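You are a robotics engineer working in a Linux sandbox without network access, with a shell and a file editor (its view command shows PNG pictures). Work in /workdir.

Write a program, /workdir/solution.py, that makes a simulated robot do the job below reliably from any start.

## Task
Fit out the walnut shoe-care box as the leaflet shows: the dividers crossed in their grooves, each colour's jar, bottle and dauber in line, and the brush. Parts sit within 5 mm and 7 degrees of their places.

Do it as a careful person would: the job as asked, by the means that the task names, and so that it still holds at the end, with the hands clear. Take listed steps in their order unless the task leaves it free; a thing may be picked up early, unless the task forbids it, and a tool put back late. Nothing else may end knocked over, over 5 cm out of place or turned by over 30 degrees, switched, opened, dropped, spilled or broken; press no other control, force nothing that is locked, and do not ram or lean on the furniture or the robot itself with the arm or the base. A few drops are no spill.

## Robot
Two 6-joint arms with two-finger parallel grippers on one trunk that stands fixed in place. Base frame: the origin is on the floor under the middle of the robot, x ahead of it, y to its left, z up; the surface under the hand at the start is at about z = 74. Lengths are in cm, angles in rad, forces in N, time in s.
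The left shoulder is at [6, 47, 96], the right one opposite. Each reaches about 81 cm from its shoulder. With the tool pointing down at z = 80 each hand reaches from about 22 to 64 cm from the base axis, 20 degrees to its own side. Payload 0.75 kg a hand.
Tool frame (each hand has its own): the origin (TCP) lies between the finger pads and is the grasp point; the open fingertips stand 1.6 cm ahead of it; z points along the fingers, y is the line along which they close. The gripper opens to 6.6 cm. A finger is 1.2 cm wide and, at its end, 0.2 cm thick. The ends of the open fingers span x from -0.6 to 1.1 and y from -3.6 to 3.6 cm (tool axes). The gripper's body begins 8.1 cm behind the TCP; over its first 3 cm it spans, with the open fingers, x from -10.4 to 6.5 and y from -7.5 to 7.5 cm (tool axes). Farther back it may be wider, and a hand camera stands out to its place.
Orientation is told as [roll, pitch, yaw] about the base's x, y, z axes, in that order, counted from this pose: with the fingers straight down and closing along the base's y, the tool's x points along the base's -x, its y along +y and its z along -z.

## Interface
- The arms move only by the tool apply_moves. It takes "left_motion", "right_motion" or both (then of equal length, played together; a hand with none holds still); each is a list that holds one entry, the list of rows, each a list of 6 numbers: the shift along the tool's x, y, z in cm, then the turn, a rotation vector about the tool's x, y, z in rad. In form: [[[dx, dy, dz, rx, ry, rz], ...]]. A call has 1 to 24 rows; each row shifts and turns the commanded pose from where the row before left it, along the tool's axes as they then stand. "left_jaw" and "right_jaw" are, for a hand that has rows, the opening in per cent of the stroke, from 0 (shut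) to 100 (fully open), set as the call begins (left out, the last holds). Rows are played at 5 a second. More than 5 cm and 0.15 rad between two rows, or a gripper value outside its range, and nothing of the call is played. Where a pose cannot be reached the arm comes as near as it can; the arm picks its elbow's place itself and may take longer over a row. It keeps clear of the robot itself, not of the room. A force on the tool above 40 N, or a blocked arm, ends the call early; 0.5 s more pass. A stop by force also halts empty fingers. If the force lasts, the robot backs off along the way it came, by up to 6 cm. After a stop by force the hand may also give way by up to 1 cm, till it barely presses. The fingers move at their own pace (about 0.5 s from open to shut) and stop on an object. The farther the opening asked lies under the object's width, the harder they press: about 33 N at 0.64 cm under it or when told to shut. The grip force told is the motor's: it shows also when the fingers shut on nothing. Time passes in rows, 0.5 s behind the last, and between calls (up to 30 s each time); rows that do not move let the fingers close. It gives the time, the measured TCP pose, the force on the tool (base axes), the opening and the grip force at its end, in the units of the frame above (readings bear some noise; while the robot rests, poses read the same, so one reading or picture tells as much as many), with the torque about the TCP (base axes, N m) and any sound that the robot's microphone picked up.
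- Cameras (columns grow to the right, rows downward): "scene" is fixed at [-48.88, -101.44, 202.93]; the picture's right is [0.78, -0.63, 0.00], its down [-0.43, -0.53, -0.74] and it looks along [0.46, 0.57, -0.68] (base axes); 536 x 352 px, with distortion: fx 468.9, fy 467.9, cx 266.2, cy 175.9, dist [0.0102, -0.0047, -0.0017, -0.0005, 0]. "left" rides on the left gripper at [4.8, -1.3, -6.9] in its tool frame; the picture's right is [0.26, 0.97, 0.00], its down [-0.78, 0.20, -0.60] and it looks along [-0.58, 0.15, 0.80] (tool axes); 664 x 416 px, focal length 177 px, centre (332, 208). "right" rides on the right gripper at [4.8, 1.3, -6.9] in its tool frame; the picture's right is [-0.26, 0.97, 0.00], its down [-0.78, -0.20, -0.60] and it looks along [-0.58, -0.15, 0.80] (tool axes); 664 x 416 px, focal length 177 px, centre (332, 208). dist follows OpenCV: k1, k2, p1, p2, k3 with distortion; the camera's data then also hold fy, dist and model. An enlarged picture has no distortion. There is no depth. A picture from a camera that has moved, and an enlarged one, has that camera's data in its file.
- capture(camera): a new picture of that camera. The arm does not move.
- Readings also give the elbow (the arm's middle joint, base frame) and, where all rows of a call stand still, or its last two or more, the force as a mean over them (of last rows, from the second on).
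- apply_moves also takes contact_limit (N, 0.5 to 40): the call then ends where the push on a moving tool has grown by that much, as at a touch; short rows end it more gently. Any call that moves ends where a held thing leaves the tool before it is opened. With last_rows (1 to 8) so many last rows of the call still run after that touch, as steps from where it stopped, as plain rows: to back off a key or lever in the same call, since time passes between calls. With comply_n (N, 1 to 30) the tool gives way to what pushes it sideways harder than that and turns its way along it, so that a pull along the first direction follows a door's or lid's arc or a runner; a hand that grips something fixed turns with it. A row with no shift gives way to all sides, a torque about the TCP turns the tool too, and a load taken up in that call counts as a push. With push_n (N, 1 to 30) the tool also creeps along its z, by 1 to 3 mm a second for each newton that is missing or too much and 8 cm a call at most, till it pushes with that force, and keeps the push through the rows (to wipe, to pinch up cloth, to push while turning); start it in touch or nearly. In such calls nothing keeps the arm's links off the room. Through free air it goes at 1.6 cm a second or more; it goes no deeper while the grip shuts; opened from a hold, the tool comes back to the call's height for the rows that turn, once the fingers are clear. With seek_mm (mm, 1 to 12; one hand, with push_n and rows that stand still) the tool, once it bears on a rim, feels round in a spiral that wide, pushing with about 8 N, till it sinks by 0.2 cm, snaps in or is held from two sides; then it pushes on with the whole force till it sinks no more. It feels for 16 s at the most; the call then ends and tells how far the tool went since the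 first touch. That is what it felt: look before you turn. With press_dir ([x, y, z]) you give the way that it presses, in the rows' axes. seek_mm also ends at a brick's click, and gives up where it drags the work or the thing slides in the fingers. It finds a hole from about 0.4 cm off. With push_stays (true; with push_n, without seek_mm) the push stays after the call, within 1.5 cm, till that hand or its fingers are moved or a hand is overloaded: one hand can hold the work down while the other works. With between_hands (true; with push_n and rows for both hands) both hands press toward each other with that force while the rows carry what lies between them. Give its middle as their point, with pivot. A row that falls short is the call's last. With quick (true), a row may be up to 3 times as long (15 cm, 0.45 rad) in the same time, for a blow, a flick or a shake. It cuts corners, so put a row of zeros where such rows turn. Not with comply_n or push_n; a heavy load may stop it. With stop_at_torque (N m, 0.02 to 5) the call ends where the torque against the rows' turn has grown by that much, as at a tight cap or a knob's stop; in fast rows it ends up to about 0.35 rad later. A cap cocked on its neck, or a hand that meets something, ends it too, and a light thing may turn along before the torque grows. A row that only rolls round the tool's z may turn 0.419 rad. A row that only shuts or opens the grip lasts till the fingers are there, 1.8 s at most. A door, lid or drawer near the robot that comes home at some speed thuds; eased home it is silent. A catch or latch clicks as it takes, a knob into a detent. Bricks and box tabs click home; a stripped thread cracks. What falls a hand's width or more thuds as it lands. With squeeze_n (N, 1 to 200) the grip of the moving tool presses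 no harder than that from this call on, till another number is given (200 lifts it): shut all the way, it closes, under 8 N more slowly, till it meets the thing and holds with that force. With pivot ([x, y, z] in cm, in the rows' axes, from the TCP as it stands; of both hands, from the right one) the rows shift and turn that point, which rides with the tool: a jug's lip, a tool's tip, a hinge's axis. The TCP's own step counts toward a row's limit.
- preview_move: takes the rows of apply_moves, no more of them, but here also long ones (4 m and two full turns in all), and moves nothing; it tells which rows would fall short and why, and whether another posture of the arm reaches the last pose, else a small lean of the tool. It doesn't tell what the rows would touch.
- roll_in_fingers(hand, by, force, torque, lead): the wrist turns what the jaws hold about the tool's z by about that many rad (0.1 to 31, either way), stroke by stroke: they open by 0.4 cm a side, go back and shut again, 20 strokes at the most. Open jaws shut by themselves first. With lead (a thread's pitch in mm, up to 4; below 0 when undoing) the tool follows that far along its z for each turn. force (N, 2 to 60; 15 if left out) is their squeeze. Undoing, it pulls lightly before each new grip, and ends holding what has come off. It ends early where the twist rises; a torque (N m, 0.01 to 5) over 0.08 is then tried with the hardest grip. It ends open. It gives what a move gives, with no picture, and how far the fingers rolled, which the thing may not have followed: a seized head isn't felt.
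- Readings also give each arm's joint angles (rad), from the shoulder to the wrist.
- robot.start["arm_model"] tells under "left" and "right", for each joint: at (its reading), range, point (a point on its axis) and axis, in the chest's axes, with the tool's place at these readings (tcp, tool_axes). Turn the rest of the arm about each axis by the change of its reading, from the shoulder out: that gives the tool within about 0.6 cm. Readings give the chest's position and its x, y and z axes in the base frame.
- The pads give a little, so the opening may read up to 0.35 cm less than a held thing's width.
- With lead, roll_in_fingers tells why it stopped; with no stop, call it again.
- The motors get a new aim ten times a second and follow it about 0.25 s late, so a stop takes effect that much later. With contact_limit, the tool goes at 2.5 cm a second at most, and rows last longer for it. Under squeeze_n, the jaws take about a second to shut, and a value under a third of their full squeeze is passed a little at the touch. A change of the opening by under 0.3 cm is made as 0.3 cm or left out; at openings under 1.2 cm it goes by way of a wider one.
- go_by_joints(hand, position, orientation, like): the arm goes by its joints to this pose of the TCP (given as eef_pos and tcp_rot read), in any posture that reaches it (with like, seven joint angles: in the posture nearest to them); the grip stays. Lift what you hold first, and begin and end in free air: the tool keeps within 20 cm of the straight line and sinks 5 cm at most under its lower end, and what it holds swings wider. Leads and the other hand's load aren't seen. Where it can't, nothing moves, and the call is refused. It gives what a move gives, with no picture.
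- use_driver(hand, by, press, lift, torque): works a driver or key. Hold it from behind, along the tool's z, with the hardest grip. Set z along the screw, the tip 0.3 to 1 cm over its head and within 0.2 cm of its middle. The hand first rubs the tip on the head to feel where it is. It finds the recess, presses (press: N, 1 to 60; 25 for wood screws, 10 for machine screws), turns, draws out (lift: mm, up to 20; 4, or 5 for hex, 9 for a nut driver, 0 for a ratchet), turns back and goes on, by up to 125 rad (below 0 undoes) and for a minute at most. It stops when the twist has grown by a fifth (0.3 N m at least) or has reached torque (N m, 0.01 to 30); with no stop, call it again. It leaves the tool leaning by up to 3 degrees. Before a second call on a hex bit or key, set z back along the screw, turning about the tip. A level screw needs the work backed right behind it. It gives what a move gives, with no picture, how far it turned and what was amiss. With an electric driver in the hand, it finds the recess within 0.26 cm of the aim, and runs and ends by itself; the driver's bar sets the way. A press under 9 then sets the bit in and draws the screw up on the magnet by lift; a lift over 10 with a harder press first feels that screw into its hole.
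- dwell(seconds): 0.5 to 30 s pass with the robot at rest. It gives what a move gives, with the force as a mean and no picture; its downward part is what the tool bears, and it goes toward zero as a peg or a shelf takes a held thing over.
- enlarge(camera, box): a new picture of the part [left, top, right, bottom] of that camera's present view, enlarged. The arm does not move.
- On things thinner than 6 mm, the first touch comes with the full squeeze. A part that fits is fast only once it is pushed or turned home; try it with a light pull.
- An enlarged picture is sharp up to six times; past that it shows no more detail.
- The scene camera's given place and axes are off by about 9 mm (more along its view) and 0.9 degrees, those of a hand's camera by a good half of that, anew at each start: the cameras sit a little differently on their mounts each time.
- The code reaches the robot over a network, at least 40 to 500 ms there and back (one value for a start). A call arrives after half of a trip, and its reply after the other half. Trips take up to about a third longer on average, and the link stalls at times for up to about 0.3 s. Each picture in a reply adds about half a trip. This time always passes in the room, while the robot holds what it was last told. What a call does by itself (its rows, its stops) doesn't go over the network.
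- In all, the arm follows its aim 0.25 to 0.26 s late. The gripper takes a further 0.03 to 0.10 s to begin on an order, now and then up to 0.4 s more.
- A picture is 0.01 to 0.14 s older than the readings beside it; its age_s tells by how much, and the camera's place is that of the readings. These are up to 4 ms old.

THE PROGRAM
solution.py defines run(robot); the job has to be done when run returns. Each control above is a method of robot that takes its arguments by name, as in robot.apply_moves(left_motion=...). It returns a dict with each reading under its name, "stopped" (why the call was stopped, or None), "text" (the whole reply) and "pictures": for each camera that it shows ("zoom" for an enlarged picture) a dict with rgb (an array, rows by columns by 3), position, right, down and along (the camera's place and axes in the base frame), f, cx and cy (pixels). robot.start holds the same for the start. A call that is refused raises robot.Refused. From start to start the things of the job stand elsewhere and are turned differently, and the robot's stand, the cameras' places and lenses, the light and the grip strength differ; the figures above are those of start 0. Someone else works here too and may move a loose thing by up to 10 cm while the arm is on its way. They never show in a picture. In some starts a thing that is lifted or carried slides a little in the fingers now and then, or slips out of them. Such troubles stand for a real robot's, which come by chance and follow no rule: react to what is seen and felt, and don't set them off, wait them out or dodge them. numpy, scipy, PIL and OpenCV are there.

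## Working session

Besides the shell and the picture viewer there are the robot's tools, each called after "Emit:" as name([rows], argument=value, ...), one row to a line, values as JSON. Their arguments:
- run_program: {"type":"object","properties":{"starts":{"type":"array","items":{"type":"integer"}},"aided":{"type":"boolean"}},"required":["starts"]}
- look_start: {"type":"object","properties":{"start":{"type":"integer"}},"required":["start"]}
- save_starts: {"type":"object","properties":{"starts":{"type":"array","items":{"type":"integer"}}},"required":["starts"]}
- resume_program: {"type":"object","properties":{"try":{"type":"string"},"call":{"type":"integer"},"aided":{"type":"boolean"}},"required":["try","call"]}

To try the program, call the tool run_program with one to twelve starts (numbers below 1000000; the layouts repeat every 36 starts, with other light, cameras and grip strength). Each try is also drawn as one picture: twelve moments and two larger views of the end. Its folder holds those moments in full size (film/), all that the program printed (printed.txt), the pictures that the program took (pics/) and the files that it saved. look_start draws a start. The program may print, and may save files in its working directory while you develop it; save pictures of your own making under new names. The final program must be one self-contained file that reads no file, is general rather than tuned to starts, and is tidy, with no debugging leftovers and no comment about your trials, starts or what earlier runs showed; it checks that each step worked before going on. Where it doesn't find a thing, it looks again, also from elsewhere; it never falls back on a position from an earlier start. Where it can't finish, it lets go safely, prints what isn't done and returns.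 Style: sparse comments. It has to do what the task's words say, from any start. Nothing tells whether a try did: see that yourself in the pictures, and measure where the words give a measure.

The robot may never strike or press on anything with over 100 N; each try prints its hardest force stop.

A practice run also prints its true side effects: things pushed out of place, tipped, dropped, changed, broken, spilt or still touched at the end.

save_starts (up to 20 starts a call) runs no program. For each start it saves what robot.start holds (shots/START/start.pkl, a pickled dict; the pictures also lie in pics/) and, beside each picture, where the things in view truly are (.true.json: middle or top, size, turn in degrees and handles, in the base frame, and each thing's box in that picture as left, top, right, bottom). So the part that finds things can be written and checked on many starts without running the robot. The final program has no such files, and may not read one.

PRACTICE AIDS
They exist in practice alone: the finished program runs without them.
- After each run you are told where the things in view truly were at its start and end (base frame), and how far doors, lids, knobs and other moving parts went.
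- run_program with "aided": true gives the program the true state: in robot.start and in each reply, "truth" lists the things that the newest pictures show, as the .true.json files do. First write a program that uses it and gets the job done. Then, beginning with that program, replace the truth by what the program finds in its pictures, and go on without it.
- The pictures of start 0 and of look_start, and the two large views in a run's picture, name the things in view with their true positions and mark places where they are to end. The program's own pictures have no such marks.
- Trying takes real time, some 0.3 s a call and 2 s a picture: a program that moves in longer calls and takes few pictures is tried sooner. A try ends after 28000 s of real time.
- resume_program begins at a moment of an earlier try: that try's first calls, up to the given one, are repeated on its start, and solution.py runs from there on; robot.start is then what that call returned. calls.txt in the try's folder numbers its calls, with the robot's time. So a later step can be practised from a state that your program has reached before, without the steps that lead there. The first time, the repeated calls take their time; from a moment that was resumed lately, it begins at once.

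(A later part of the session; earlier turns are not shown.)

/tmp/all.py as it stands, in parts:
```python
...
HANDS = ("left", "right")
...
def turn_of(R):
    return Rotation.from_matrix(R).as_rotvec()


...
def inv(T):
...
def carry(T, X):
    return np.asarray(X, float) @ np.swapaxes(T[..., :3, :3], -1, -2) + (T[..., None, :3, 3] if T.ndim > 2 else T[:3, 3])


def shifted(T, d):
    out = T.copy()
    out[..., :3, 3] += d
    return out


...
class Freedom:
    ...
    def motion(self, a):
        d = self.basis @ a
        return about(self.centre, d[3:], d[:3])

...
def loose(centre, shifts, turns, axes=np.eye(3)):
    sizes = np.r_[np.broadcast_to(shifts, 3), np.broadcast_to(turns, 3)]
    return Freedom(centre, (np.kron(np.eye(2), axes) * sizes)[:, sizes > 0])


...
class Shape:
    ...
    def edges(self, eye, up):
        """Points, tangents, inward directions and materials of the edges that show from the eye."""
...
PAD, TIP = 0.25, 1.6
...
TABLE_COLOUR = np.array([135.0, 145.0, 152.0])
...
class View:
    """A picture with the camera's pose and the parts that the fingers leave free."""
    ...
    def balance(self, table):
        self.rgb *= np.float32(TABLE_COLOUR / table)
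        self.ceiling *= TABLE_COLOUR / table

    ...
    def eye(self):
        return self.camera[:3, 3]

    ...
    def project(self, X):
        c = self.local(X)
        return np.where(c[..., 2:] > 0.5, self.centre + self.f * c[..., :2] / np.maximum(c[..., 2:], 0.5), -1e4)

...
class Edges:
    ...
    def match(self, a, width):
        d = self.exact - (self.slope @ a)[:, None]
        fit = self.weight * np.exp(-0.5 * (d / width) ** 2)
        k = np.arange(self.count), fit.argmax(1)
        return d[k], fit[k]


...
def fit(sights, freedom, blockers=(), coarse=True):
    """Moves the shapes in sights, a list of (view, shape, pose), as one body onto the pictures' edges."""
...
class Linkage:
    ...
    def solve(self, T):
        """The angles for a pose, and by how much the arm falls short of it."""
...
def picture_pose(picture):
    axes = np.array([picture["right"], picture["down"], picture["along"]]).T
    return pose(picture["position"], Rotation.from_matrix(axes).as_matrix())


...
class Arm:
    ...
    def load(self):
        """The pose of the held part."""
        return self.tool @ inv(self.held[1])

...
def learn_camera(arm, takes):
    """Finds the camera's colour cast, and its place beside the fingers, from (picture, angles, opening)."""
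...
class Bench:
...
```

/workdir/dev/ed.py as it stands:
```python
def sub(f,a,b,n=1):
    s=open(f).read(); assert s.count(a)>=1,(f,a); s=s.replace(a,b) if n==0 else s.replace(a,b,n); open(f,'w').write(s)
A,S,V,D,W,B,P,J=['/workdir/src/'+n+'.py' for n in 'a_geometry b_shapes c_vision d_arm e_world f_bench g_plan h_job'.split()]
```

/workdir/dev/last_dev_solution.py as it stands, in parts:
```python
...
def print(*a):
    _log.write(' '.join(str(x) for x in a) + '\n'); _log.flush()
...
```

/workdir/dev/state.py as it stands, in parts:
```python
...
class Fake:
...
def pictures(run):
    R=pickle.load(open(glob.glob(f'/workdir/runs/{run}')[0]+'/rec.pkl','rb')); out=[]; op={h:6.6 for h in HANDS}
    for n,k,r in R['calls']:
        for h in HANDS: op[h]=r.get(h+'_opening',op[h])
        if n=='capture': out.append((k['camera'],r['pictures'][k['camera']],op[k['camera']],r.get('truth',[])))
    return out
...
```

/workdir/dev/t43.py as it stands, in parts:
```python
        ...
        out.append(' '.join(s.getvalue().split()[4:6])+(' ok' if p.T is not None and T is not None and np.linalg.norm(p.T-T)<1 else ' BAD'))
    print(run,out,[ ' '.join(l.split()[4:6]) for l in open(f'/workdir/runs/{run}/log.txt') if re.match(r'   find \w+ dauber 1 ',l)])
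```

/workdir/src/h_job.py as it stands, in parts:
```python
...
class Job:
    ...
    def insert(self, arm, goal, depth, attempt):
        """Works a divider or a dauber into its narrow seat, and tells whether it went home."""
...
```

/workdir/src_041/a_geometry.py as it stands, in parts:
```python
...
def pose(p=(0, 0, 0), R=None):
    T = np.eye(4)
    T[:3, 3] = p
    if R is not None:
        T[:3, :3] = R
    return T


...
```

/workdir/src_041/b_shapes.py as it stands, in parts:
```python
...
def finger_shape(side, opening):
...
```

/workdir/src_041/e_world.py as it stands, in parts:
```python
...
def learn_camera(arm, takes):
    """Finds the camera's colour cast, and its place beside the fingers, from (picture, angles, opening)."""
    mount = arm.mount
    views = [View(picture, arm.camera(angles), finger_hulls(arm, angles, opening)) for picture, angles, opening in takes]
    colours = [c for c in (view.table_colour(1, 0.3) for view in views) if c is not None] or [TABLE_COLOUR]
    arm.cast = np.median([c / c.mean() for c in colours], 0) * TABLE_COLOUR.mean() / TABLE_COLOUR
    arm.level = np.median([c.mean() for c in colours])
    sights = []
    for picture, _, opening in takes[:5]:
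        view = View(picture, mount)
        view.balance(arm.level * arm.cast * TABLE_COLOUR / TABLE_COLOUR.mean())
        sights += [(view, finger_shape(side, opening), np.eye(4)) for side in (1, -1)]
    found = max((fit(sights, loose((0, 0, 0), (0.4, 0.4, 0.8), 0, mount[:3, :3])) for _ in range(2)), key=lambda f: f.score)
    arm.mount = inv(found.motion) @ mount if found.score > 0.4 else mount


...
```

```bash
cd /workdir && sed -n 20,62p runs/043_start2214/log.txt | grep -v "call" | cut -c1-170; echo ...; sed -n 150,285p runs/043_start2214/log.txt | cut -c1-170
```

```text
   box fit 0.71 0.71 485 [ 0.002  0.039 -0.133 -0.003 -0.003 -0.002]
   box fit 0.73 0.71 272 [ 0.027  0.038 -0.012  0.    -0.002  0.001]
   box fit 0.71 0.71 751 [-0.038  0.055  0.059 -0.001 -0.003 -0.002]
   box fit 0.68 0.68 702 [-0.168  0.067  0.024  0.002 -0.002 -0.   ]
   box fit 0.7 0.66 718 [-0.021 -0.089 -0.002 -0.002 -0.001 -0.001]
   box fit 0.65 0.61 658 [ 0.066 -0.035 -0.105 -0.004 -0.008 -0.001]
   box fit 0.71 0.71 823 [ 0.02  -0.013 -0.073 -0.005 -0.008 -0.001]
   box fit 0.72 0.69 703 [-0.045 -0.43   0.117 -0.    -0.008  0.002]
   box fit 0.75 0.72 594 [ 0.194  0.096  0.085 -0.004 -0.006 -0.002]
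   box fit 0.61 0.61 732 [-0.116 -0.187 -0.193  0.014 -0.01   0.006]
   find long divider 1 1.66 0 [35.47 -0.06 76.49  0.    0.    1.  ]
   find short divider 1 1.63 0 [ 36.07 -34.83  76.58   0.     0.     1.  ]
   find short divider 1 1.58 0 [ 32.73 -27.1   76.62   0.     0.     1.  ]
   find short divider 1 1.58 0 [ 34.37 -30.91  76.66   0.     0.     1.  ]
   find black bottle 1 1.65 0 [64.62 32.97 77.97  0.    0.    1.  ]
   find brown bottle 1 1.7 0 [57.5  29.44 77.96  0.    0.    1.  ]
   find red bottle 1 1.8 0 [36.8  27.31 78.04  0.    0.    1.  ]
   find blue bottle 1 1.58 0 [65.44 -2.58 78.32  0.    0.    1.  ]
   find black jar 1 1.64 0 [33.88 18.17 76.44  0.    0.    1.  ]
   find brown jar 1 1.76 0 [46.55 30.35 76.27  0.    0.    1.  ]
   find red jar 1 1.5 0 [52.78 16.27 76.53  0.    0.    1.  ]
   find blue jar 1 1.7 0 [75.2  23.09 76.42  0.    0.    1.  ]
   find black dauber 1 1.49 0 [ 67.26 -34.45  79.91   0.     0.     1.  ]
   find brown dauber 1 1.55 0 [ 58.96 -35.54  79.85   0.     0.     1.  ]
   find red dauber 1 1.46 0 [ 54.89 -36.08  79.77   0.     0.     1.  ]
   find blue dauber 1 1.63 0 [ 63.11 -35.01  79.88   0.     0.     1.  ]
   find brush 1 1.75 0 [ 49.66 -26.59  76.46   0.     0.     1.  ]
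   box fit 0.73 0.73 305 [-0.053  0.067  0.04   0.002 -0.005 -0.002]
  pick long divider right score 0.63 off [-0.03 -0.04  0.01  0.    0.   -0.  ] lean 16 cost 0.7  
   down [-0.078  0.048  0.012  0.001 -0.     0.001]
   opening 0.48 [-0.098  0.059  0.043  0.001  0.001  0.002]
   lifted [0.52, 0.53] 93 [-0.046 -0.051  0.057  0.007 -0.007 -0.004]
...
   [call 177 picture 44]
   box fit 0.65 0.63 528 [-0.028 -0.053 -0.024 -0.002  0.     0.001]
  placed short divider 0.74 [ 0.029  0.019 -0.008  0.     0.008  0.004]
   [call 180 picture 45]
   box fit 0.69 0.69 688 [ 0.056  0.028 -0.02  -0.001 -0.001  0.001]
   [call 182 picture 46]
   box fit 0.71 0.69 497 [-0.005  0.058 -0.013 -0.    -0.001  0.   ]
  inspect short divider 0.61 [0.058 0.009]
  inspect short divider 0.77 [0.067 0.004]
  inspect short divider 0.63 [0.018 0.004]
   [call 185 picture 47]
  pick blue jar left score 0.36 off [0.01 0.17 0.27 0.   0.   0.  ] lean 48 cost 4.8  
   down [ 0.06  -0.056  0.193 -0.     0.004 -0.002]
   opening 4.19 [0.022 0.024 0.015 0.005 0.008 0.   ]
   [call 194 picture 48]
   lifted [0.29, 0.31] 113 [-0.337  0.208  0.406 -0.016 -0.044  0.01 ]
   [call 198 picture 49]
   held [0.36, 0.38] 112 [-0.404  0.165  0.509 -0.012 -0.049  0.007]
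   box fit 0.69 0.64 356 [ 0.139 -0.063  0.136 -0.002 -0.004  0.001]
   down [-0.653  0.813 -2.416  0.035  0.05   0.023]
   work -0.2 -0.6 left 2.42 [-0.673  0.835 -2.388  0.033  0.049  0.019]
   [call 206 picture 50]
   held [0.26, 0.35] 95 [-0.289  0.078 -0.667 -0.008  0.039  0.004]
   box fit 0.64 0.6 356 [ 0.08  -0.035  0.06  -0.002 -0.004  0.   ]
   down [-0.732  0.819 -3.004  0.042  0.049  0.016]
   work -0.2 -0.6 left 2.92 [-0.841  0.91  -2.884  0.047  0.046  0.015]
   [call 214 picture 51]
   held [0.24, 0.25] 79 [ 0.428  0.011 -0.507  0.003  0.06  -0.004]
   box fit 0.64 0.6 353 [ 0.036 -0.048  0.054 -0.002 -0.004 -0.   ]
   down [-0.696  0.698 -2.756  0.039  0.041  0.007]
   work -0.2 -0.6 left 2.66 [-0.774  0.827 -2.624  0.046  0.036  0.009]
   [call 219 picture 52]
   held [0.15, 0.3] 76 [ 0.704 -0.038 -1.483  0.002  0.543 -0.008]
   box fit 0.59 0.57 328 [ 0.016 -0.019  0.05  -0.002 -0.003 -0.001]
MISHAP the blue jar can't be put down as it is held opening 3.86 [ 44.5 -10.9  84.8]
   [call 223 picture 53]
   held [0.23, 0.24] 57 [-0.006 -0.001  0.006  0.     0.002 -0.   ]
   [call 226 picture 54]
  take blue jar right score 0.27 off [-0.11  0.4   0.44  0.   -0.01 -0.08] cost 14.8
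   [call 228 picture 55]
  take blue jar right score 0.22 off [-0.12  0.27  0.27  0.04  0.03 -0.05] cost 14.8
MISHAP the blue jar isn't held as it seemed opening 5.8 [39.6 -8.5 97.1]
   [call 237 picture 56]
   held [0.25, 0.26] 59 [-0.152  0.016  0.065 -0.001  0.022  0.002]
   [call 240 picture 57]
  take blue jar right score 0.24 off [-0.27  0.04  0.43 -0.01 -0.02 -0.02] cost 14.8
MISHAP the blue jar isn't held as it seemed opening 5.8 [42.2 -9.4 97.3]
   [call 249 picture 58]
   held [0.29, 0.29] 58 [ 0.029 -0.004 -0.033  0.     0.009 -0.001]
   [call 252 picture 59]
  take blue jar right score 0.29 off [-0.47  1.03  0.5   0.04  0.03 -0.06] cost 14.5
   [call 254 picture 60]
  take blue jar right score 0.35 off [-0.07  0.53  0.42  0.08  0.07 -0.07] cost 14.5
   opening 0.0 [ 0.32  -0.592 -1.427 -0.002  0.005  0.007]
MISHAP the fingers missed the blue jar opening 5.82 [37.3 -6.1 95.4]
   [call 270 picture 61]
   held [0.31, 0.35] 65 [ 0.44  -0.012  0.607  0.001 -0.02  -0.003]
   [call 273 picture 62]
  take blue jar right score 0.26 off [-0.4   0.46  0.47 -0.02 -0.02 -0.06] cost 14.2
   [call 275 picture 63]
  take blue jar right score 0.29 off [ 0.79 -0.01  0.28 -0.   -0.02 -0.14] cost 14.2
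   opening 0.0 [ 0.401 -0.466 -0.969  0.013  0.019 -0.002]
MISHAP the fingers missed the blue jar opening 5.75 [41.9 -7.5 96.9]
   [call 291 picture 64]
   held [0.42, 0.43] 61 [ 0.056 -0.01   0.008  0.001  0.014 -0.001]
   [call 294 picture 65]
  take blue jar right score 0.12 off [-0.22 -0.29 -0.15 -0.   -0.    0.  ] cost 14.4
MISHAP the blue jar isn't held as it seemed opening 5.75 [ 45.6 -10.4  98.7]
   [call 303 picture 66]
   held [0.42, 0.42] 61 [ 0.02  -0.    -0.03  -0.     0.005 -0.   ]
   [call 306 picture 67]
  take blue jar right score 0.2 off [-0.38  0.67  0.37 -0.02 -0.03  0.03] cost 14.0
MISHAP the blue jar isn't held as it seemed opening 5.75 [ 46.4 -11.1  98.1]
ABANDON blue jar
   [call 321 picture 68]
   box fit 0.72 0.7 421 [-0.093  0.063 -0.145  0.001  0.003  0.001]
   [call 323 picture 69]
   box fit 0.75 0.75 486 [-0.161  0.002  0.046 -0.004  0.001 -0.001]
   [call 325 picture 70]
   box fit 0.62 0.62 677 [ 0.007 -0.055 -0.129  0.004 -0.    -0.001]
   find blue jar 13 1.55 0 [40.44 16.25 76.21 -1.    0.   -0.01]
   [call 327 picture 71]
   box fit 0.65 0.62 163 [-0.106  0.169 -0.168  0.002  0.     0.   ]
  pick blue jar left score 0.63 off [-0.21  0.2   0.05  0.01  0.01 -0.  ] lean 64 cost 5.7  
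   down [-0.036 -0.068 -0.825  0.01  -0.016  0.   ]
   opening 3.95 [ 0.029 -0.179 -0.896  0.01  -0.022 -0.002]
   [call 336 picture 72]
   lifted [0.44, 0.44] 67 [ 0.143  0.228  0.081 -0.019 -0.003  0.01 ]
   [call 340 picture 73]
   held [0.27, 0.3] 93 [-0.277  0.231  0.351 -0.022 -0.049  0.014]
   box fit 0.64 0.62 414 [ 0.089 -0.01   0.051 -0.     0.    -0.003]
   down [-0.105  0.14  -0.497  0.004  0.006  0.003]
   work -0.2 -0.6 left 0.45 [-0.203  0.281 -0.444  0.008  0.012  0.003]
   [call 349 picture 74]
   box fit 0.69 0.68 499 [ 0.024  0.003  0.029  0.    -0.    -0.003]
  placed blue jar 0.53 [ 0.067 -0.118 -0.089 -0.011  0.003 -0.   ]
   [call 353 picture 75]
   box fit 0.66 0.6 475 [ 0.008 -0.1   -0.05   0.002 -0.001  0.001]
  pick red jar left score 0.46 off [-0.25  0.09  0.06  0.    0.    0.  ] lean 32 cost 0.8  
   down [ 0.047  0.074 -0.104  0.003 -0.002  0.004]
   opening 3.87 [ 0.011  0.135 -0.442  0.01  -0.005 -0.004]
   [call 360 picture 76]
   lifted [0.29, 0.32] 98 [-0.046  0.252  0.524 -0.023 -0.021  0.01 ]
   [call 364 picture 77]
   held [0.28, 0.26] 98 [-0.014  0.238  0.557 -0.024 -0.021  0.01 ]
   box fit 0.64 0.6 409 [ 0.05  -0.011  0.002 -0.001 -0.002  0.001]
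   down [ 0.046  0.111  0.072  0.004 -0.004  0.   ]
   [call 371 picture 78]
   box fit 0.66 0.64 594 [ 0.032 -0.027 -0.007 -0.    -0.002  0.001]
  placed red jar 0.54 [-0.356  0.389 -0.084  0.017  0.021 -0.   ]
   [call 373 picture 79]
   box fit 0.59 0.59 602 [ 0.018 -0.11  -0.114  0.004  0.     0.001]
  pick brown jar left score 0.44 off [-0.25 -0.03  0.18  0.    0.    0.  ] lean 16 cost 0.4  
   down [ 0.035  0.067 -0.116  0.    -0.002  0.004]
   opening 4.56 [ 0.017  0.058 -0.084  0.007 -0.001 -0.   ]
MISHAP the fingers missed the brown jar opening 4.56 [46.3 30.3 79.6]
   [call 384 picture 80]
  pick brown jar left score 0.45 off [0.21 0.2  0.05 0.   0.   0.  ] lean 16 cost 0.4  
   down [-0.008 -0.004 -0.123 -0.002 -0.002  0.001]
   opening 4.54 [ 0.021 -0.023 -0.133 -0.003 -0.003  0.   ]
MISHAP the fingers missed the brown jar opening 4.54 [46.5 30.5 79.7]
   [call 394 picture 81]
   box fit 0.75 0.75 254 [-0.055  0.001  0.029 -0.001  0.001 -0.   ]
   [call 396 picture 82]
   box fit 0.57 0.54 716 [-0.043 -0.06  -0.016  0.     0.001 -0.001]
   [call 398 picture 83]
   find brown jar 13 1.68 0 [46.48 30.7  76.5   0.    0.    1.  ]
   [call 401 picture 84]
   box fit 0.57 0.56 277 [-0.077 -0.025  0.026 -0.001 -0.002 -0.005]
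  pick brown jar left score 0.44 off [-0.09 -0.07  0.01  0.    0.    0.  ] lean 16 cost 0.5  
   down [-0.023  0.012 -0.015 -0.001  0.002 -0.001]
   opening 4.56 [-0.004 -0.018  0.005 -0.001  0.    -0.001]
MISHAP the fingers missed the brown jar opening 4.56 [46.4 30.7 79.5]
   [call 411 picture 85]
  pick brown jar left score 0.47 off [ 0.25 -0.07  0.03  0.    0.    0.  ] lean 16 cost 0.5  
   down [ 0.012 -0.023 -0.005 -0.001  0.001 -0.007]
```

```bash
cd /workdir && sed -n '/^def finger_shape/,/^def [a-z_]*(/p;/^def finger_hull/,/^def /p;/^PAD/p;/^FINGER/,/^$/p' src/b_shapes.py | head -80; cat > dev/t61.py <<'E'
from cases import *
# finger fits of many runs
for run in sorted(glob.glob('/workdir/runs/'+sys.argv[1])):
    run=run[14:]
    try: R=pickle.load(open(f'/workdir/runs/{run}/rec.pkl','rb'))
    except Exception: continue
    P=pictures(run); b=Bench(Fake(R['start'])); out=[]
    for arm,first in zip(b.arms,(1,7)):
        takes=[(dict(p,rgb=cv2.imdecode(p['rgb'],1)),arm.links.solve(picture_pose(p)@inv(arm.given_mount))[0],o) for h,p,o,_ in P[first-1:first+5]]
        learn_camera(arm,takes); mount=arm.given_mount; sights=[]
        for picture,_,opening in takes[:5]:
            view=View(picture,mount); view.balance(arm.level*arm.cast*TABLE_COLOUR/TABLE_COLOUR.mean())
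            sights+=[(view,finger_shape(side,opening),np.eye(4)) for side in (1,-1)]
        fs=[fit(sights,loose((0,0,0),(0.4,0.4,0.8),0,mount[:3,:3])) for _ in range(3)]
        f=max(fs,key=lambda f:f.score)
        out.append('%s %s %s'%(arm.hand[0],' '.join('%.2f'%g.score for g in fs),f.motion[:3,3].round(2)))
    print('%-14s'%run,' | '.join('%-42s'%o for o in out),flush=True)
E
cd dev && python3 t61.py '04[23]_*'
```

```text
PAD, TIP = 0.25, 1.6
def finger_shape(side, opening):
    s = Shape()
    ring = [[np.array([PAD + x, side * (opening / 2 + y), TIP - d]) for x, y in
             ((0.5 + 0.227 * d, 0.02 + 0.088 * d), (0.5 + 0.227 * d, 0.1 + 0.389 * d),
              (-0.5 - 0.326 * d, 0.1 + 0.389 * d), (-0.5 - 0.326 * d, 0.02 + 0.088 * d))] for d in (0, 3)]
    normals = [unit(side * np.cross(ring[1][i] - ring[0][i], ring[0][(i + 1) % 4] - ring[0][i])) for i in range(4)]
    for i in range(4):
        s.edge(ring[0][i], ring[1][i], normals[i - 1], normals[i], "finger", 0.15)
        s.edge(ring[0][i], ring[0][(i + 1) % 4], normals[i], UP, "finger", 0.06)
    return s


def finger_hull(side, opening):
def finger_hull(side, opening):
    points = [(PAD + sx * w, side * (opening / 2 + y), z) for sx in (-1, 1)
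              for w, ys, z in ((0.6, (-0.07, 0.2), TIP + 0.08), (2.3, (0.3, 2.75), -3.5), (2.5, (0.3, 3.3), -5.0)) for y in ys]
    return np.array(points + [(1.0, side * (opening / 2 + 9), -6.0), (-3.0, side * (opening / 2 + 0.3), -8.0)])


def gripper_shape():
042_start2062  l 0.87 0.87 0.87 [ 0.6  -0.21 -0.34]       | r 0.77 0.77 0.77 [ 0.42 -0.33  0.29]      
042_start2200  l 0.83 0.83 0.83 [ 0.55 -0.36 -1.06]       | r 0.76 0.76 0.76 [-0.23 -0.04  0.18]      
042_start2201  l 0.80 0.80 0.80 [-0.35  0.17  0.79]       | r 0.77 0.77 0.77 [-0.27 -0.31  0.47]      
042_start2202  l 0.81 0.81 0.81 [-0.31  0.2   0.49]       | r 0.82 0.82 0.82 [0.82 0.12 0.26]         
042_start2203  l 0.76 0.56 0.76 [ 0.77  0.26 -0.18]       | r 0.76 0.76 0.76 [ 0.43 -0.38  0.09]      
042_start2204  l 0.82 0.82 0.82 [-0.38  0.21  0.49]       | r 0.81 0.81 0.81 [-0.4  -0.25  1.15]      
042_start2205  l 0.80 0.80 0.80 [-0.46  0.33  0.24]       | r 0.82 0.82 0.82 [-0.11 -0.01  0.5 ]      
042_start2206  l 0.79 0.79 0.79 [-0.34  0.44  0.99]       | r 0.80 0.80 0.80 [ 0.98 -0.15 -0.52]      
042_start2207  l 0.78 0.78 0.78 [ 0.83 -0.62 -0.77]       | r 0.82 0.82 0.82 [-0.02 -0.16 -0.05]      
042_start2208  l 0.85 0.85 0.85 [0.14 0.01 0.27]          | r 0.81 0.81 0.81 [-0.82 -0.34  0.99]      
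042_start2209  l 0.67 0.67 0.67 [ 0.72  0.   -0.45]       | r 0.80 0.80 0.80 [ 0.32  0.16 -0.16]      
042_start2210  l 0.81 0.81 0.81 [0.04 0.39 0.56]          | r 0.87 0.87 0.87 [-0.45  0.14  0.5 ]      
043_start2062  l 0.88 0.88 0.87 [ 0.6  -0.21 -0.34]       | r 0.77 0.77 0.77 [ 0.41 -0.33  0.29]      
043_start2211  l 0.84 0.84 0.84 [-0.73 -0.31  0.47]       | r 0.82 0.82 0.82 [ 0.63 -0.2   0.35]      
043_start2212  l 0.71 0.71 0.71 [-0.81  0.25  0.28]       | r 0.77 0.77 0.77 [-0.42  0.09  0.43]      
043_start2213  l 0.79 0.79 0.79 [ 0.43 -0.1  -0.93]       | r 0.62 0.62 0.62 [-0.27  0.    0.09]      
043_start2214  l 0.70 0.70 0.70 [-0.04 -0.42  0.03]       | r 0.67 0.67 0.67 [-0.28 -0.13 -0.64]      
043_start2215  l 0.70 0.70 0.69 [-0.15 -0.05  0.79]       | r 0.72 0.72 0.72 [ 0.44  0.7  -0.25]      
043_start2216  l 0.79 0.79 0.79 [ 0.38 -0.24  0.29]       | r 0.87 0.87 0.87 [-0.4   0.14  0.43]      
043_start2217  l 0.80 0.80 0.80 [-0.28  0.47  0.81]       | r 0.71 0.71 0.71 [-0.08  0.24  0.22]      
043_start2218  l 0.79 0.79 0.79 [-0.29  0.01 -0.15]       | r 0.74 0.74 0.74 [-0.96 -0.77  0.72]      
043_start2219  l 0.83 0.83 0.83 [ 0.55 -0.21 -0.62]       | r 0.79 0.79 0.79 [ 0.38 -0.03  0.16]      
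043_start2220  l 0.87 0.87 0.87 [-0.61  0.04  0.59]       | r 0.79 0.79 0.79 [ 0.37  0.51 -0.72]      
043_start2221  l 0.72 0.72 0.72 [0.04 0.94 0.44]          | r 0.82 0.82 0.82 [-0.73 -0.19 -0.07]      
```

```bash
cd /workdir/dev && python3 pics.py 043_start2214 1 76 77 79 s=1.5 c=2
```

```text
(no output)
```

View /workdir/view/a.png

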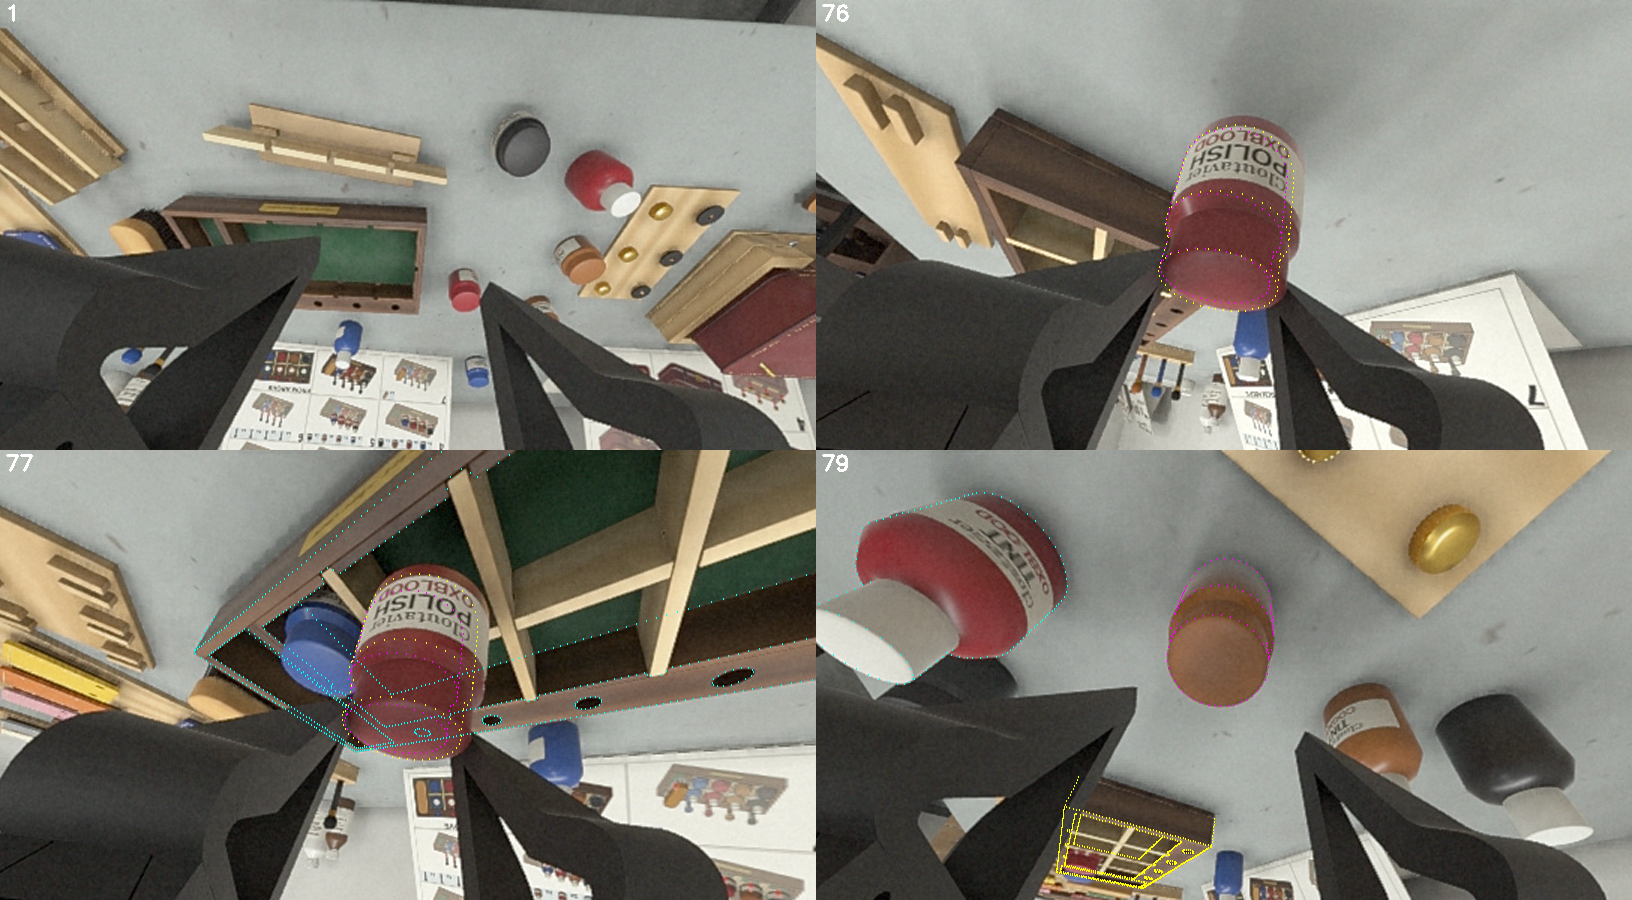

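```bash
cd /workdir/dev && cat > t62.py <<'E'
from cases import *
run=sys.argv[1]; which=int(sys.argv[2])
R=pickle.load(open(f'/workdir/runs/{run}/rec.pkl','rb'))
P=pictures(run); b=Bench(Fake(R['start'])); arm=b.arms[which]; first=(1,7)[which]
takes=[(dict(p,rgb=cv2.imdecode(p['rgb'],1)),arm.links.solve(picture_pose(p)@inv(arm.given_mount))[0],o) for h,p,o,_ in P[first-1:first+5]]
learn_camera(arm,takes); mount=arm.given_mount; sights=[]
print([t[2] for t in takes],arm.cast,arm.level)
for picture,_,opening in takes[:5]:
    view=View(picture,mount); view.balance(arm.level*arm.cast*TABLE_COLOUR/TABLE_COLOUR.mean())
    sights+=[(view,finger_shape(side,opening),np.eye(4)) for side in (1,-1)]
C=collections.Counter(); F={}
for _ in range(30):
    f=fit(sights,loose((0,0,0),(0.4,0.4,0.8),0,mount[:3,:3]))
    k=(round(f.score,1),)+tuple((f.motion[:3,3]*5).round()/5); C[k]+=1; F[k]=f
for k,n in C.most_common(): print(n,round(F[k].score,2),F[k].motion[:3,3].round(2))
ims=[]
for k,n in C.most_common(2):
  for v in (sights[0][0],sights[6][0]):
    A=cv2.resize(np.uint8(np.clip(v.rgb,0,255))[150:300,200:480,::-1],None,fx=3,fy=3,interpolation=cv2.INTER_CUBIC).copy()
    for side in (1,-1):
        U=F[k].motion; E=finger_shape(side,takes[0][2]).edges(carry(inv(U),v.eye),U[2,:3])
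        for u,w in v.project(carry(U,E[:,:3])): cv2.circle(A,(int((u-200+.5)*3),int((w-150+.5)*3)),1,(0,255,255),-1)
    ims.append(A)
cv2.imwrite('/workdir/view/a.png',np.vstack([np.hstack(ims[k:k+2]) for k in range(0,len(ims),2)]))
E
python3 t62.py 043_start2214 0
```

```text
[6.6, 6.6, 6.6, 6.6, 6.6, 6.6] [1.055 1.019 0.932] 149.516763579825
30 0.7 [-0.04 -0.42  0.03]
```

View /workdir/view/a.png

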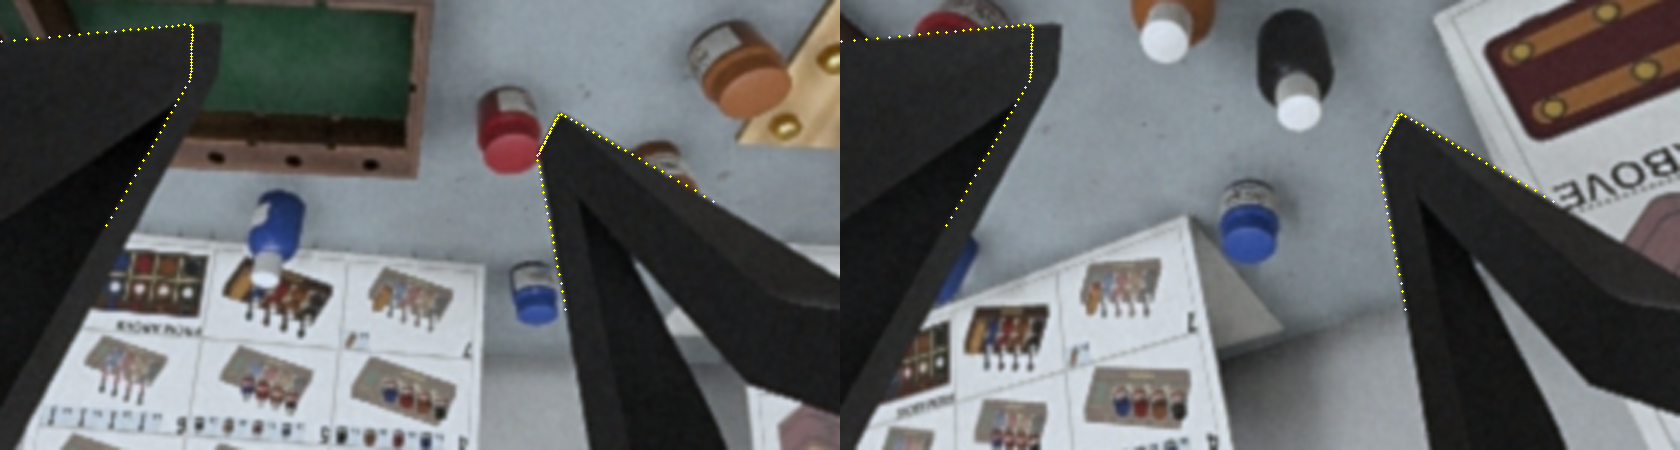

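```bash
cd /workdir/dev && sed -n '/^class Freedom/,$p' ../src/a_geometry.py && cat > t63.py <<'E'
from cases import *
def sights_of(run,which):
    R=pickle.load(open(f'/workdir/runs/{run}/rec.pkl','rb'))
    P=pictures(run); b=Bench(Fake(R['start'])); arm=b.arms[which]; first=(1,7)[which]
    takes=[(dict(p,rgb=cv2.imdecode(p['rgb'],1)),arm.links.solve(picture_pose(p)@inv(arm.given_mount))[0],o) for h,p,o,_ in P[first-1:first+5]]
    learn_camera(arm,takes); mount=arm.given_mount; sights=[]
    for picture,_,opening in takes[:5]:
        view=View(picture,mount); view.balance(arm.level*arm.cast*TABLE_COLOUR/TABLE_COLOUR.mean())
        sights+=[(view,finger_shape(side,opening),np.eye(4)) for side in (1,-1)]
    return sights,mount
if __name__=='__main__':
    sights,mount=sights_of(sys.argv[1],int(sys.argv[2]))
    for z in np.arange(-1.6,1.7,0.4):
        T=pose(mount[:3,2]*z)
        f=fit([(v,s,T) for v,s,_ in sights],loose((0,0,0),(0.4,0.4,0.15),0,mount[:3,:3]))
        U=f.motion@T
        per=[fit([(v,s,U) for v,s,_ in sights[k::2]],loose((0,0,0),(0.003,0.003,0.003),0),coarse=False).score for k in (0,1)]
        print(round(z,1),round(f.score,2),round(f.weakest,2),U[:3,3].round(2),(U[:3,3]@mount[:3,:3]).round(2),np.round(per,2))
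E
python3 t63.py 043_start2214 0;  python3 t63.py 043_start2214 1
```

```text
class Freedom:
    """Small motions about a centre that a pose is unsure by: shift and turn, one standard deviation a column."""

    def __init__(self, centre, basis):
        self.centre, self.basis = np.asarray(centre, float), basis

    def motion(self, a):
        d = self.basis @ a
        return about(self.centre, d[3:], d[:3])

    def flow(self, X):
        return np.cross(self.basis[3:].T[None], (X - self.centre)[:, None]) + self.basis[:3].T[None]


def loose(centre, shifts, turns, axes=np.eye(3)):
    sizes = np.r_[np.broadcast_to(shifts, 3), np.broadcast_to(turns, 3)]
    return Freedom(centre, (np.kron(np.eye(2), axes) * sizes)[:, sizes > 0])
-1.6 0.44 0.14 [ 0.61 -0.5  -1.87] [-0.33  0.54 -1.93] [0.51 0.36]
-1.2 0.68 0.51 [-0.04 -0.42  0.  ] [-0.42 -0.06 -0.04] [0.87 0.52]
-0.8 0.7 0.53 [-0.04 -0.42  0.01] [-0.42 -0.06 -0.03] [0.88 0.52]
-0.4 0.7 0.53 [-0.04 -0.42  0.02] [-0.41 -0.06 -0.02] [0.88 0.52]
-0.0 0.7 0.53 [-0.04 -0.42  0.03] [-0.41 -0.07 -0.01] [0.88 0.52]
0.4 0.64 0.48 [-0.32 -0.13  0.68] [-0.21 -0.19  0.71] [0.86 0.46]
0.8 0.64 0.47 [-0.32 -0.13  0.69] [-0.21 -0.19  0.72] [0.85 0.47]
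1.2 0.64 0.47 [-0.32 -0.13  0.7 ] [-0.21 -0.2   0.73] [0.84 0.48]
1.6 0.62 0.46 [-0.29 -0.14  0.76] [-0.2  -0.26  0.76] [0.63 0.68]
-1.6 0.58 0.48 [-0.02  0.14 -1.18] [ 0.14  0.69 -0.96] [0.35 0.84]
-1.2 0.58 0.48 [-0.02  0.14 -1.18] [ 0.14  0.69 -0.95] [0.36 0.84]
-0.8 0.67 0.51 [-0.28 -0.13 -0.64] [-0.06  0.63 -0.33] [0.52 0.83]
-0.4 0.67 0.51 [-0.28 -0.13 -0.64] [-0.06  0.62 -0.33] [0.53 0.83]
-0.0 0.67 0.51 [-0.28 -0.13 -0.63] [-0.06  0.62 -0.32] [0.53 0.83]
0.4 0.65 0.47 [-0.27 -0.13 -0.6 ] [-0.06  0.59 -0.31] [0.6  0.74]
0.8 0.54 0.44 [-0.49 -0.02  0.  ] [0.1  0.38 0.29] [0.82 0.27]
1.2 0.41 0.36 [-0.87  0.14  0.68] [0.36 0.24 1.03] [0.76 0.05]
1.6 0.39 0.35 [-1.13  0.25  1.16] [0.53 0.13 1.55] [0.71 0.07]
```

```bash
cd /workdir/dev && cat > t64.py <<'E'
from t63 import *
for run,which in [('043_start2214',0),('043_start2214',1),('043_start2213',1),('042_start2209',0),('043_start2215',0),('043_start2220',0)]:
    sights,mount=sights_of(run,which); print(run,which,'f',sights[0][0].f,sights[0][0].centre)
    def per(U,S=sights): return np.round([fit([(v,s,U) for v,s,_ in S[k::2]],loose((0,0,0),(0.003,0.003,0.003),0),coarse=False).score for k in (0,1)],2)
    for rot in (0.01,0.03,0.06):
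        f=max((fit(sights,loose((PAD,0,TIP),(0.4,0.4,0.8),rot,mount[:3,:3])) for _ in range(4)),key=lambda f:f.score)
        print('  rot',rot,round(f.score,2),per(f.motion),(carry(f.motion,(PAD,0,TIP))-(PAD,0,TIP)).round(2),(turn_of(f.motion[:3,:3])).round(3))
    for op in (6.0,6.2,6.4,6.6,6.8,7.0):
        S=[(v,finger_shape((1,-1)[k%2],op),T) for k,(v,s,T) in enumerate(sights)]
        f=max((fit(S,loose((0,0,0),(0.4,0.4,0.8),0,mount[:3,:3])) for _ in range(3)),key=lambda f:f.score)
        print('  opening',op,round(f.score,2),per(f.motion,S),f.motion[:3,3].round(2))
E
python3 t64.py
```

```text
043_start2214 0 f 177.1 [331.5 207.5]
  rot 0.01 0.87 [0.9  0.83] [-0.28 -0.1   0.73] [-0.005  0.003  0.018]
  rot 0.03 0.87 [0.9  0.84] [-0.28 -0.1   0.73] [-0.003  0.004  0.02 ]
  rot 0.06 0.87 [0.9  0.84] [-0.28 -0.1   0.73] [-0.002  0.004  0.02 ]
  opening 6.0 0.65 [0.59 0.74] [ 0.16 -0.24 -0.15]
  opening 6.2 0.64 [0.66 0.67] [ 0.   -0.21  0.13]
  opening 6.4 0.68 [0.85 0.51] [ 0.09 -0.45 -0.26]
  opening 6.6 0.7 [0.88 0.52] [-0.04 -0.42  0.03]
  opening 6.8 0.64 [0.85 0.48] [-0.47 -0.09  0.98]
  opening 7.0 0.71 [0.89 0.52] [-0.31 -0.36  0.6 ]
043_start2214 1 f 177.1 [331.5 207.5]
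  rot 0.01 0.87 [0.85 0.88] [-0.25 -0.16 -0.6 ] [ 0.008 -0.004 -0.014]
  rot 0.03 0.87 [0.85 0.88] [-0.26 -0.16 -0.6 ] [ 0.007 -0.005 -0.015]
  rot 0.06 0.87 [0.85 0.88] [-0.26 -0.16 -0.6 ] [ 0.007 -0.006 -0.015]
  opening 6.0 0.65 [0.71 0.61] [ 0.2  -0.01 -1.36]
  opening 6.2 0.65 [0.6  0.75] [ 0.03 -0.05 -1.12]
  opening 6.4 0.67 [0.53 0.82] [-0.13 -0.09 -0.88]
  opening 6.6 0.67 [0.53 0.83] [-0.28 -0.13 -0.64]
  opening 6.8 0.67 [0.54 0.82] [-0.43 -0.18 -0.38]
  opening 7.0 0.66 [0.56 0.78] [-0.57 -0.22 -0.13]
043_start2213 1 f 177.1 [331.5 207.5]
  rot 0.01 0.8 [0.82 0.77] [-0.26 -0.02  0.1 ] [ 0.012  0.003 -0.009]
  rot 0.03 0.8 [0.81 0.77] [-0.26 -0.02  0.1 ] [ 0.014  0.003 -0.008]
  rot 0.06 0.79 [0.81 0.77] [-0.26 -0.02  0.1 ] [ 0.015  0.003 -0.008]
  opening 6.0 0.61 [0.69 0.56] [ 0.17  0.13 -0.74]
  opening 6.2 0.62 [0.68 0.59] [ 0.02  0.09 -0.46]
  opening 6.4 0.62 [0.65 0.62] [-0.12  0.05 -0.18]
  opening 6.6 0.62 [0.61 0.65] [-0.27  0.    0.09]
  opening 6.8 0.62 [0.61 0.66] [-0.41 -0.04  0.37]
  opening 7.0 0.62 [0.62 0.64] [-0.56 -0.08  0.65]
042_start2209 0 f 177.1 [331.5 207.5]
  rot 0.01 0.76 [0.84 0.68] [ 0.74  0.02 -0.44] [0.001 0.004 0.011]
  rot 0.03 0.76 [0.84 0.68] [ 0.75  0.03 -0.44] [0.003 0.005 0.013]
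  rot 0.06 0.76 [0.84 0.68] [ 0.75  0.03 -0.44] [0.003 0.005 0.013]
  opening 6.0 0.62 [0.64 0.61] [ 1.07 -0.12 -1.24]
  opening 6.2 0.65 [0.7  0.62] [ 0.96 -0.08 -0.98]
  opening 6.4 0.66 [0.76 0.59] [ 0.84 -0.04 -0.72]
  opening 6.6 0.67 [0.8  0.56] [ 0.73 -0.   -0.46]
  opening 6.8 0.66 [0.81 0.54] [ 0.62  0.04 -0.2 ]
  opening 7.0 0.65 [0.8  0.51] [0.5  0.08 0.05]
043_start2215 0 f 177.1 [331.5 207.5]
  rot 0.01 0.82 [0.89 0.74] [-0.12 -0.02  0.8 ] [-0.002  0.008  0.013]
  rot 0.03 0.82 [0.89 0.74] [-0.11 -0.02  0.8 ] [-0.     0.011  0.014]
  rot 0.06 0.82 [0.89 0.75] [-0.11 -0.02  0.8 ] [0.    0.011 0.015]
  opening 6.0 0.69 [0.74 0.67] [ 0.27 -0.16 -0.1 ]
  opening 6.2 0.7 [0.78 0.65] [ 0.13 -0.12  0.2 ]
  opening 6.4 0.7 [0.8  0.64] [-0.01 -0.08  0.5 ]
  opening 6.6 0.7 [0.82 0.61] [-0.15 -0.04  0.8 ]
  opening 6.8 0.69 [0.82 0.59] [-0.29 -0.    1.1 ]
  opening 7.0 0.68 [0.8  0.58] [-0.43  0.04  1.4 ]
043_start2220 0 f 177.1 [331.5 207.5]
  rot 0.01 0.87 [0.94 0.81] [-0.62  0.03  0.59] [ 0.001 -0.004 -0.001]
  rot 0.03 0.87 [0.94 0.81] [-0.62  0.03  0.59] [ 0.001 -0.006 -0.001]
  rot 0.06 0.87 [0.94 0.81] [-0.62  0.03  0.59] [ 0.001 -0.006 -0.001]
  opening 6.0 0.84 [0.89 0.8 ] [-0.16 -0.08 -0.28]
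  opening 6.2 0.86 [0.92 0.81] [-0.31 -0.04  0.02]
  opening 6.4 0.87 [0.94 0.81] [-0.47 -0.    0.31]
  opening 6.6 0.87 [0.93 0.8 ] [-0.62  0.04  0.61]
  opening 6.8 0.86 [0.92 0.79] [-0.77  0.08  0.9 ]
  opening 7.0 0.84 [0.89 0.78] [-0.92  0.12  1.2 ]
```

```bash
cd /workdir/dev && cat > t65.py <<'E'
from t63 import *
rows={0:[],1:[]}
for run in sorted(glob.glob('/workdir/runs/04[0-3]_*')+glob.glob('/workdir/runs/029_*')):
    run=run[14:]
    if not os.path.exists(f'/workdir/runs/{run}/rec.pkl'): continue
    for which in (0,1):
        sights,mount=sights_of(run,which); c=np.array((PAD,0,TIP))
        old=max((fit(sights,loose((0,0,0),(0.4,0.4,0.8),0,mount[:3,:3])) for _ in range(2)),key=lambda f:f.score)
        fs=[fit(sights,loose(c,(0.4,0.4,0.8),0.009,mount[:3,:3])) for _ in range(4)]
        f=max(fs,key=lambda f:f.score)
        d=carry(f.motion,c)-c
        rows[which].append(np.r_[old.score,f.score,min(g.score for g in fs),d,turn_of(f.motion[:3,:3]),np.linalg.norm(d-old.motion[:3,3])])
        if rows[which][-1][-1]>0.12 or f.score<0.76 or min(g.score for g in fs)<f.score-0.03: print(run,which,rows[which][-1].round(3),flush=True)
for w,r in rows.items():
    r=np.array(r); print(w,len(r),'mean',r.mean(0).round(3),'\n   sd',r.std(0).round(3))
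E
timeout 570 python3 t65.py
```

```text
040_start2105 1 [ 0.618  0.726  0.724  0.128  0.109  0.212 -0.001 -0.005 -0.013  0.034]
043_start2214 0 [ 0.697  0.868  0.867 -0.28  -0.102  0.732 -0.005  0.003  0.017  0.806]
0 50 mean [0.783 0.839 0.838 0.06  0.017 0.131 0.    0.004 0.005 0.036] 
   sd [0.061 0.035 0.036 0.463 0.3   0.583 0.005 0.004 0.005 0.111]
1 50 mean [ 0.78   0.836  0.834  0.052 -0.023  0.138  0.002  0.004 -0.004  0.02 ] 
   sd [0.055 0.034 0.034 0.485 0.301 0.46  0.005 0.005 0.005 0.01 ]
```

```bash
cd /workdir/dev && cat > t66.py <<'E'
from t63 import *
rows=[]
for run in sorted(glob.glob('/workdir/runs/04[0-3]_*')):
    run=run[14:]
    L=open(f'/workdir/runs/{run}/log.txt').read().split('\n'); V={0:[],1:[]}; cur=None
    for l in L:
        m=re.match(r'  pick (.*) (left|right) score',l)
        if m: cur=(HANDS.index(m.group(2)) if 'divider' in m.group(1) or 'brush' in m.group(1) else None)
        if l.startswith('   lifted') and cur is not None:
            V[cur].append([float(x) for x in l[l.rindex('[')+1:-1].split()])
    for which in (0,1):
        if len(V[which])<3: continue
        sights,mount=sights_of(run,which); c=np.array((PAD,0,TIP))
        f=fit(sights,loose(c,(0.4,0.4,0.8),0.009,mount[:3,:3]))
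        rows.append(np.r_[which,turn_of(f.motion[:3,:3]),np.median(V[which],0)])
r=np.array(rows); r=r[r[:,0]==1]
print(len(r),r.mean(0).round(4),r.std(0).round(4))
print('rz',np.polyfit(r[:,3],r[:,9],1).round(4),np.corrcoef(r[:,3],r[:,9])[0,1])
print('rx',np.polyfit(r[:,1],r[:,7],1).round(4),np.corrcoef(r[:,1],r[:,7])[0,1])
print('ry',np.polyfit(r[:,2],r[:,8],1).round(4),np.corrcoef(r[:,2],r[:,8])[0,1])
E
timeout 570 python3 t66.py
```

```text
40 [ 1.     0.001  0.004 -0.004 -0.021 -0.012  0.02   0.002 -0.004 -0.   ] [0.    0.005 0.006 0.005 0.048 0.014 0.05  0.003 0.005 0.003]
rz [0.486 0.002] 0.8085195017565806
rx [0.121 0.001] 0.21109780970182426
ry [-0.093 -0.004] -0.1164657393850491
```

```bash
cd /workdir && cat > /tmp/e.py <<'E'
import sys; sys.path.insert(0,'/workdir/dev')
from ed import *
sub(W,'''    found = max((fit(sights, loose((0, 0, 0), (0.4, 0.4, 0.8), 0, mount[:3, :3])) for _ in range(2)), key=lambda f: f.score)
    arm.mount = inv(found.motion) @ mount if found.score > 0.4 else mount
''','''    tips = np.array([PAD, 0, TIP])
    found = max((fit(sights, loose(tips, (0.4, 0.4, 0.8), 0.009, mount[:3, :3])) for _ in range(3)), key=lambda f: f.score)
    arm.mount = shifted(mount, tips - carry(found.motion, tips)) if found.score > 0.4 else mount
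''')
E
python3 /tmp/e.py; for r in 043_start2062 043_start2213 043_start2217; do grep -B6 "MISHAP the box" runs/$r/log.txt | cut -c1-150; echo; done; grep -h "MISHAP the box" runs/0[2-4]*/log.txt | awk '{print $9}' | sort | uniq -c | sort -k2 -n | tr '\n' ' '
```

```text
   opening 3.92 [-0.109 -0.047 -0.115 -0.004  0.     0.003]
   [call 709 picture 177]
   lifted [0.44, 0.43] 88 [ 0.001 -0.027 -0.029  0.007  0.006  0.006]
   [call 713 picture 178]
   held [0.48, 0.48] 85 [-0.003 -0.024 -0.039  0.007 -0.001  0.006]
   box fit 0.47 0.32 179 [-0.011  0.059 -0.009  0.001  0.     0.001]
MISHAP the box isn't where it was opening 3.92 [ 49.8 -23.   85.4]

   opening 3.92 [ 0.008 -0.021 -0.096 -0.002  0.003 -0.001]
   [call 504 picture 110]
   lifted [0.45, 0.46] 92 [-0.013 -0.027 -0.084  0.002 -0.003  0.001]
   [call 508 picture 111]
   held [0.47, 0.46] 90 [ 0.02  -0.011 -0.119  0.001  0.001  0.004]
   box fit 0.45 0.33 176 [ 0.032  0.014 -0.043 -0.001 -0.001  0.001]
MISHAP the box isn't where it was opening 3.92 [ 44.6 -19.2  85.5]

   work 3.7 2.8 left 3.17 [-0.119  0.025 -3.166 -0.001  0.005 -0.002]
   work 2.8 2.3 left 2.58 [-0.024  0.006 -2.583 -0.     0.006 -0.004]
   work 2.3 -0.3 left 0.57 [ 0.011 -0.154 -0.567 -0.008  0.004  0.   ]
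   work -0.3 -0.7 left 0.53 [-0.068 -0.249 -0.532 -0.007  0.011 -0.005]
   [call 124 picture 34]
   box fit 0.53 0.28 493 [ 0.095  0.075  0.039  0.001 -0.002  0.002]
MISHAP the box isn't where it was opening 0.49 [38.6 -3.1 84.5]
--
   opening 3.93 [ 0.022 -0.019  0.035 -0.001 -0.    -0.   ]
   [call 509 picture 111]
   lifted [0.55, 0.54] 92 [ 0.041 -0.024 -0.075  0.002 -0.001  0.002]
   [call 513 picture 112]
   held [0.59, 0.58] 92 [ 0.046 -0.021 -0.075  0.002  0.     0.002]
   box fit 0.47 0.31 167 [-0.042 -0.033  0.022  0.     0.001 -0.001]
MISHAP the box isn't where it was opening 3.93 [ 39.5 -17.9  85.2]

      1 0.47       2 0.49       1 1.66       5 1.68       3 1.72       2 1.76       1 1.8       1 1.91       1 1.92       2 1.93       1 1.95       3 1.96       5 1.98       3 2.0       5 2.02       2 2.04       1 3.9       1 3.91       4 3.92       3 3.93       1 6.58       4 6.6       1 6.61 
```

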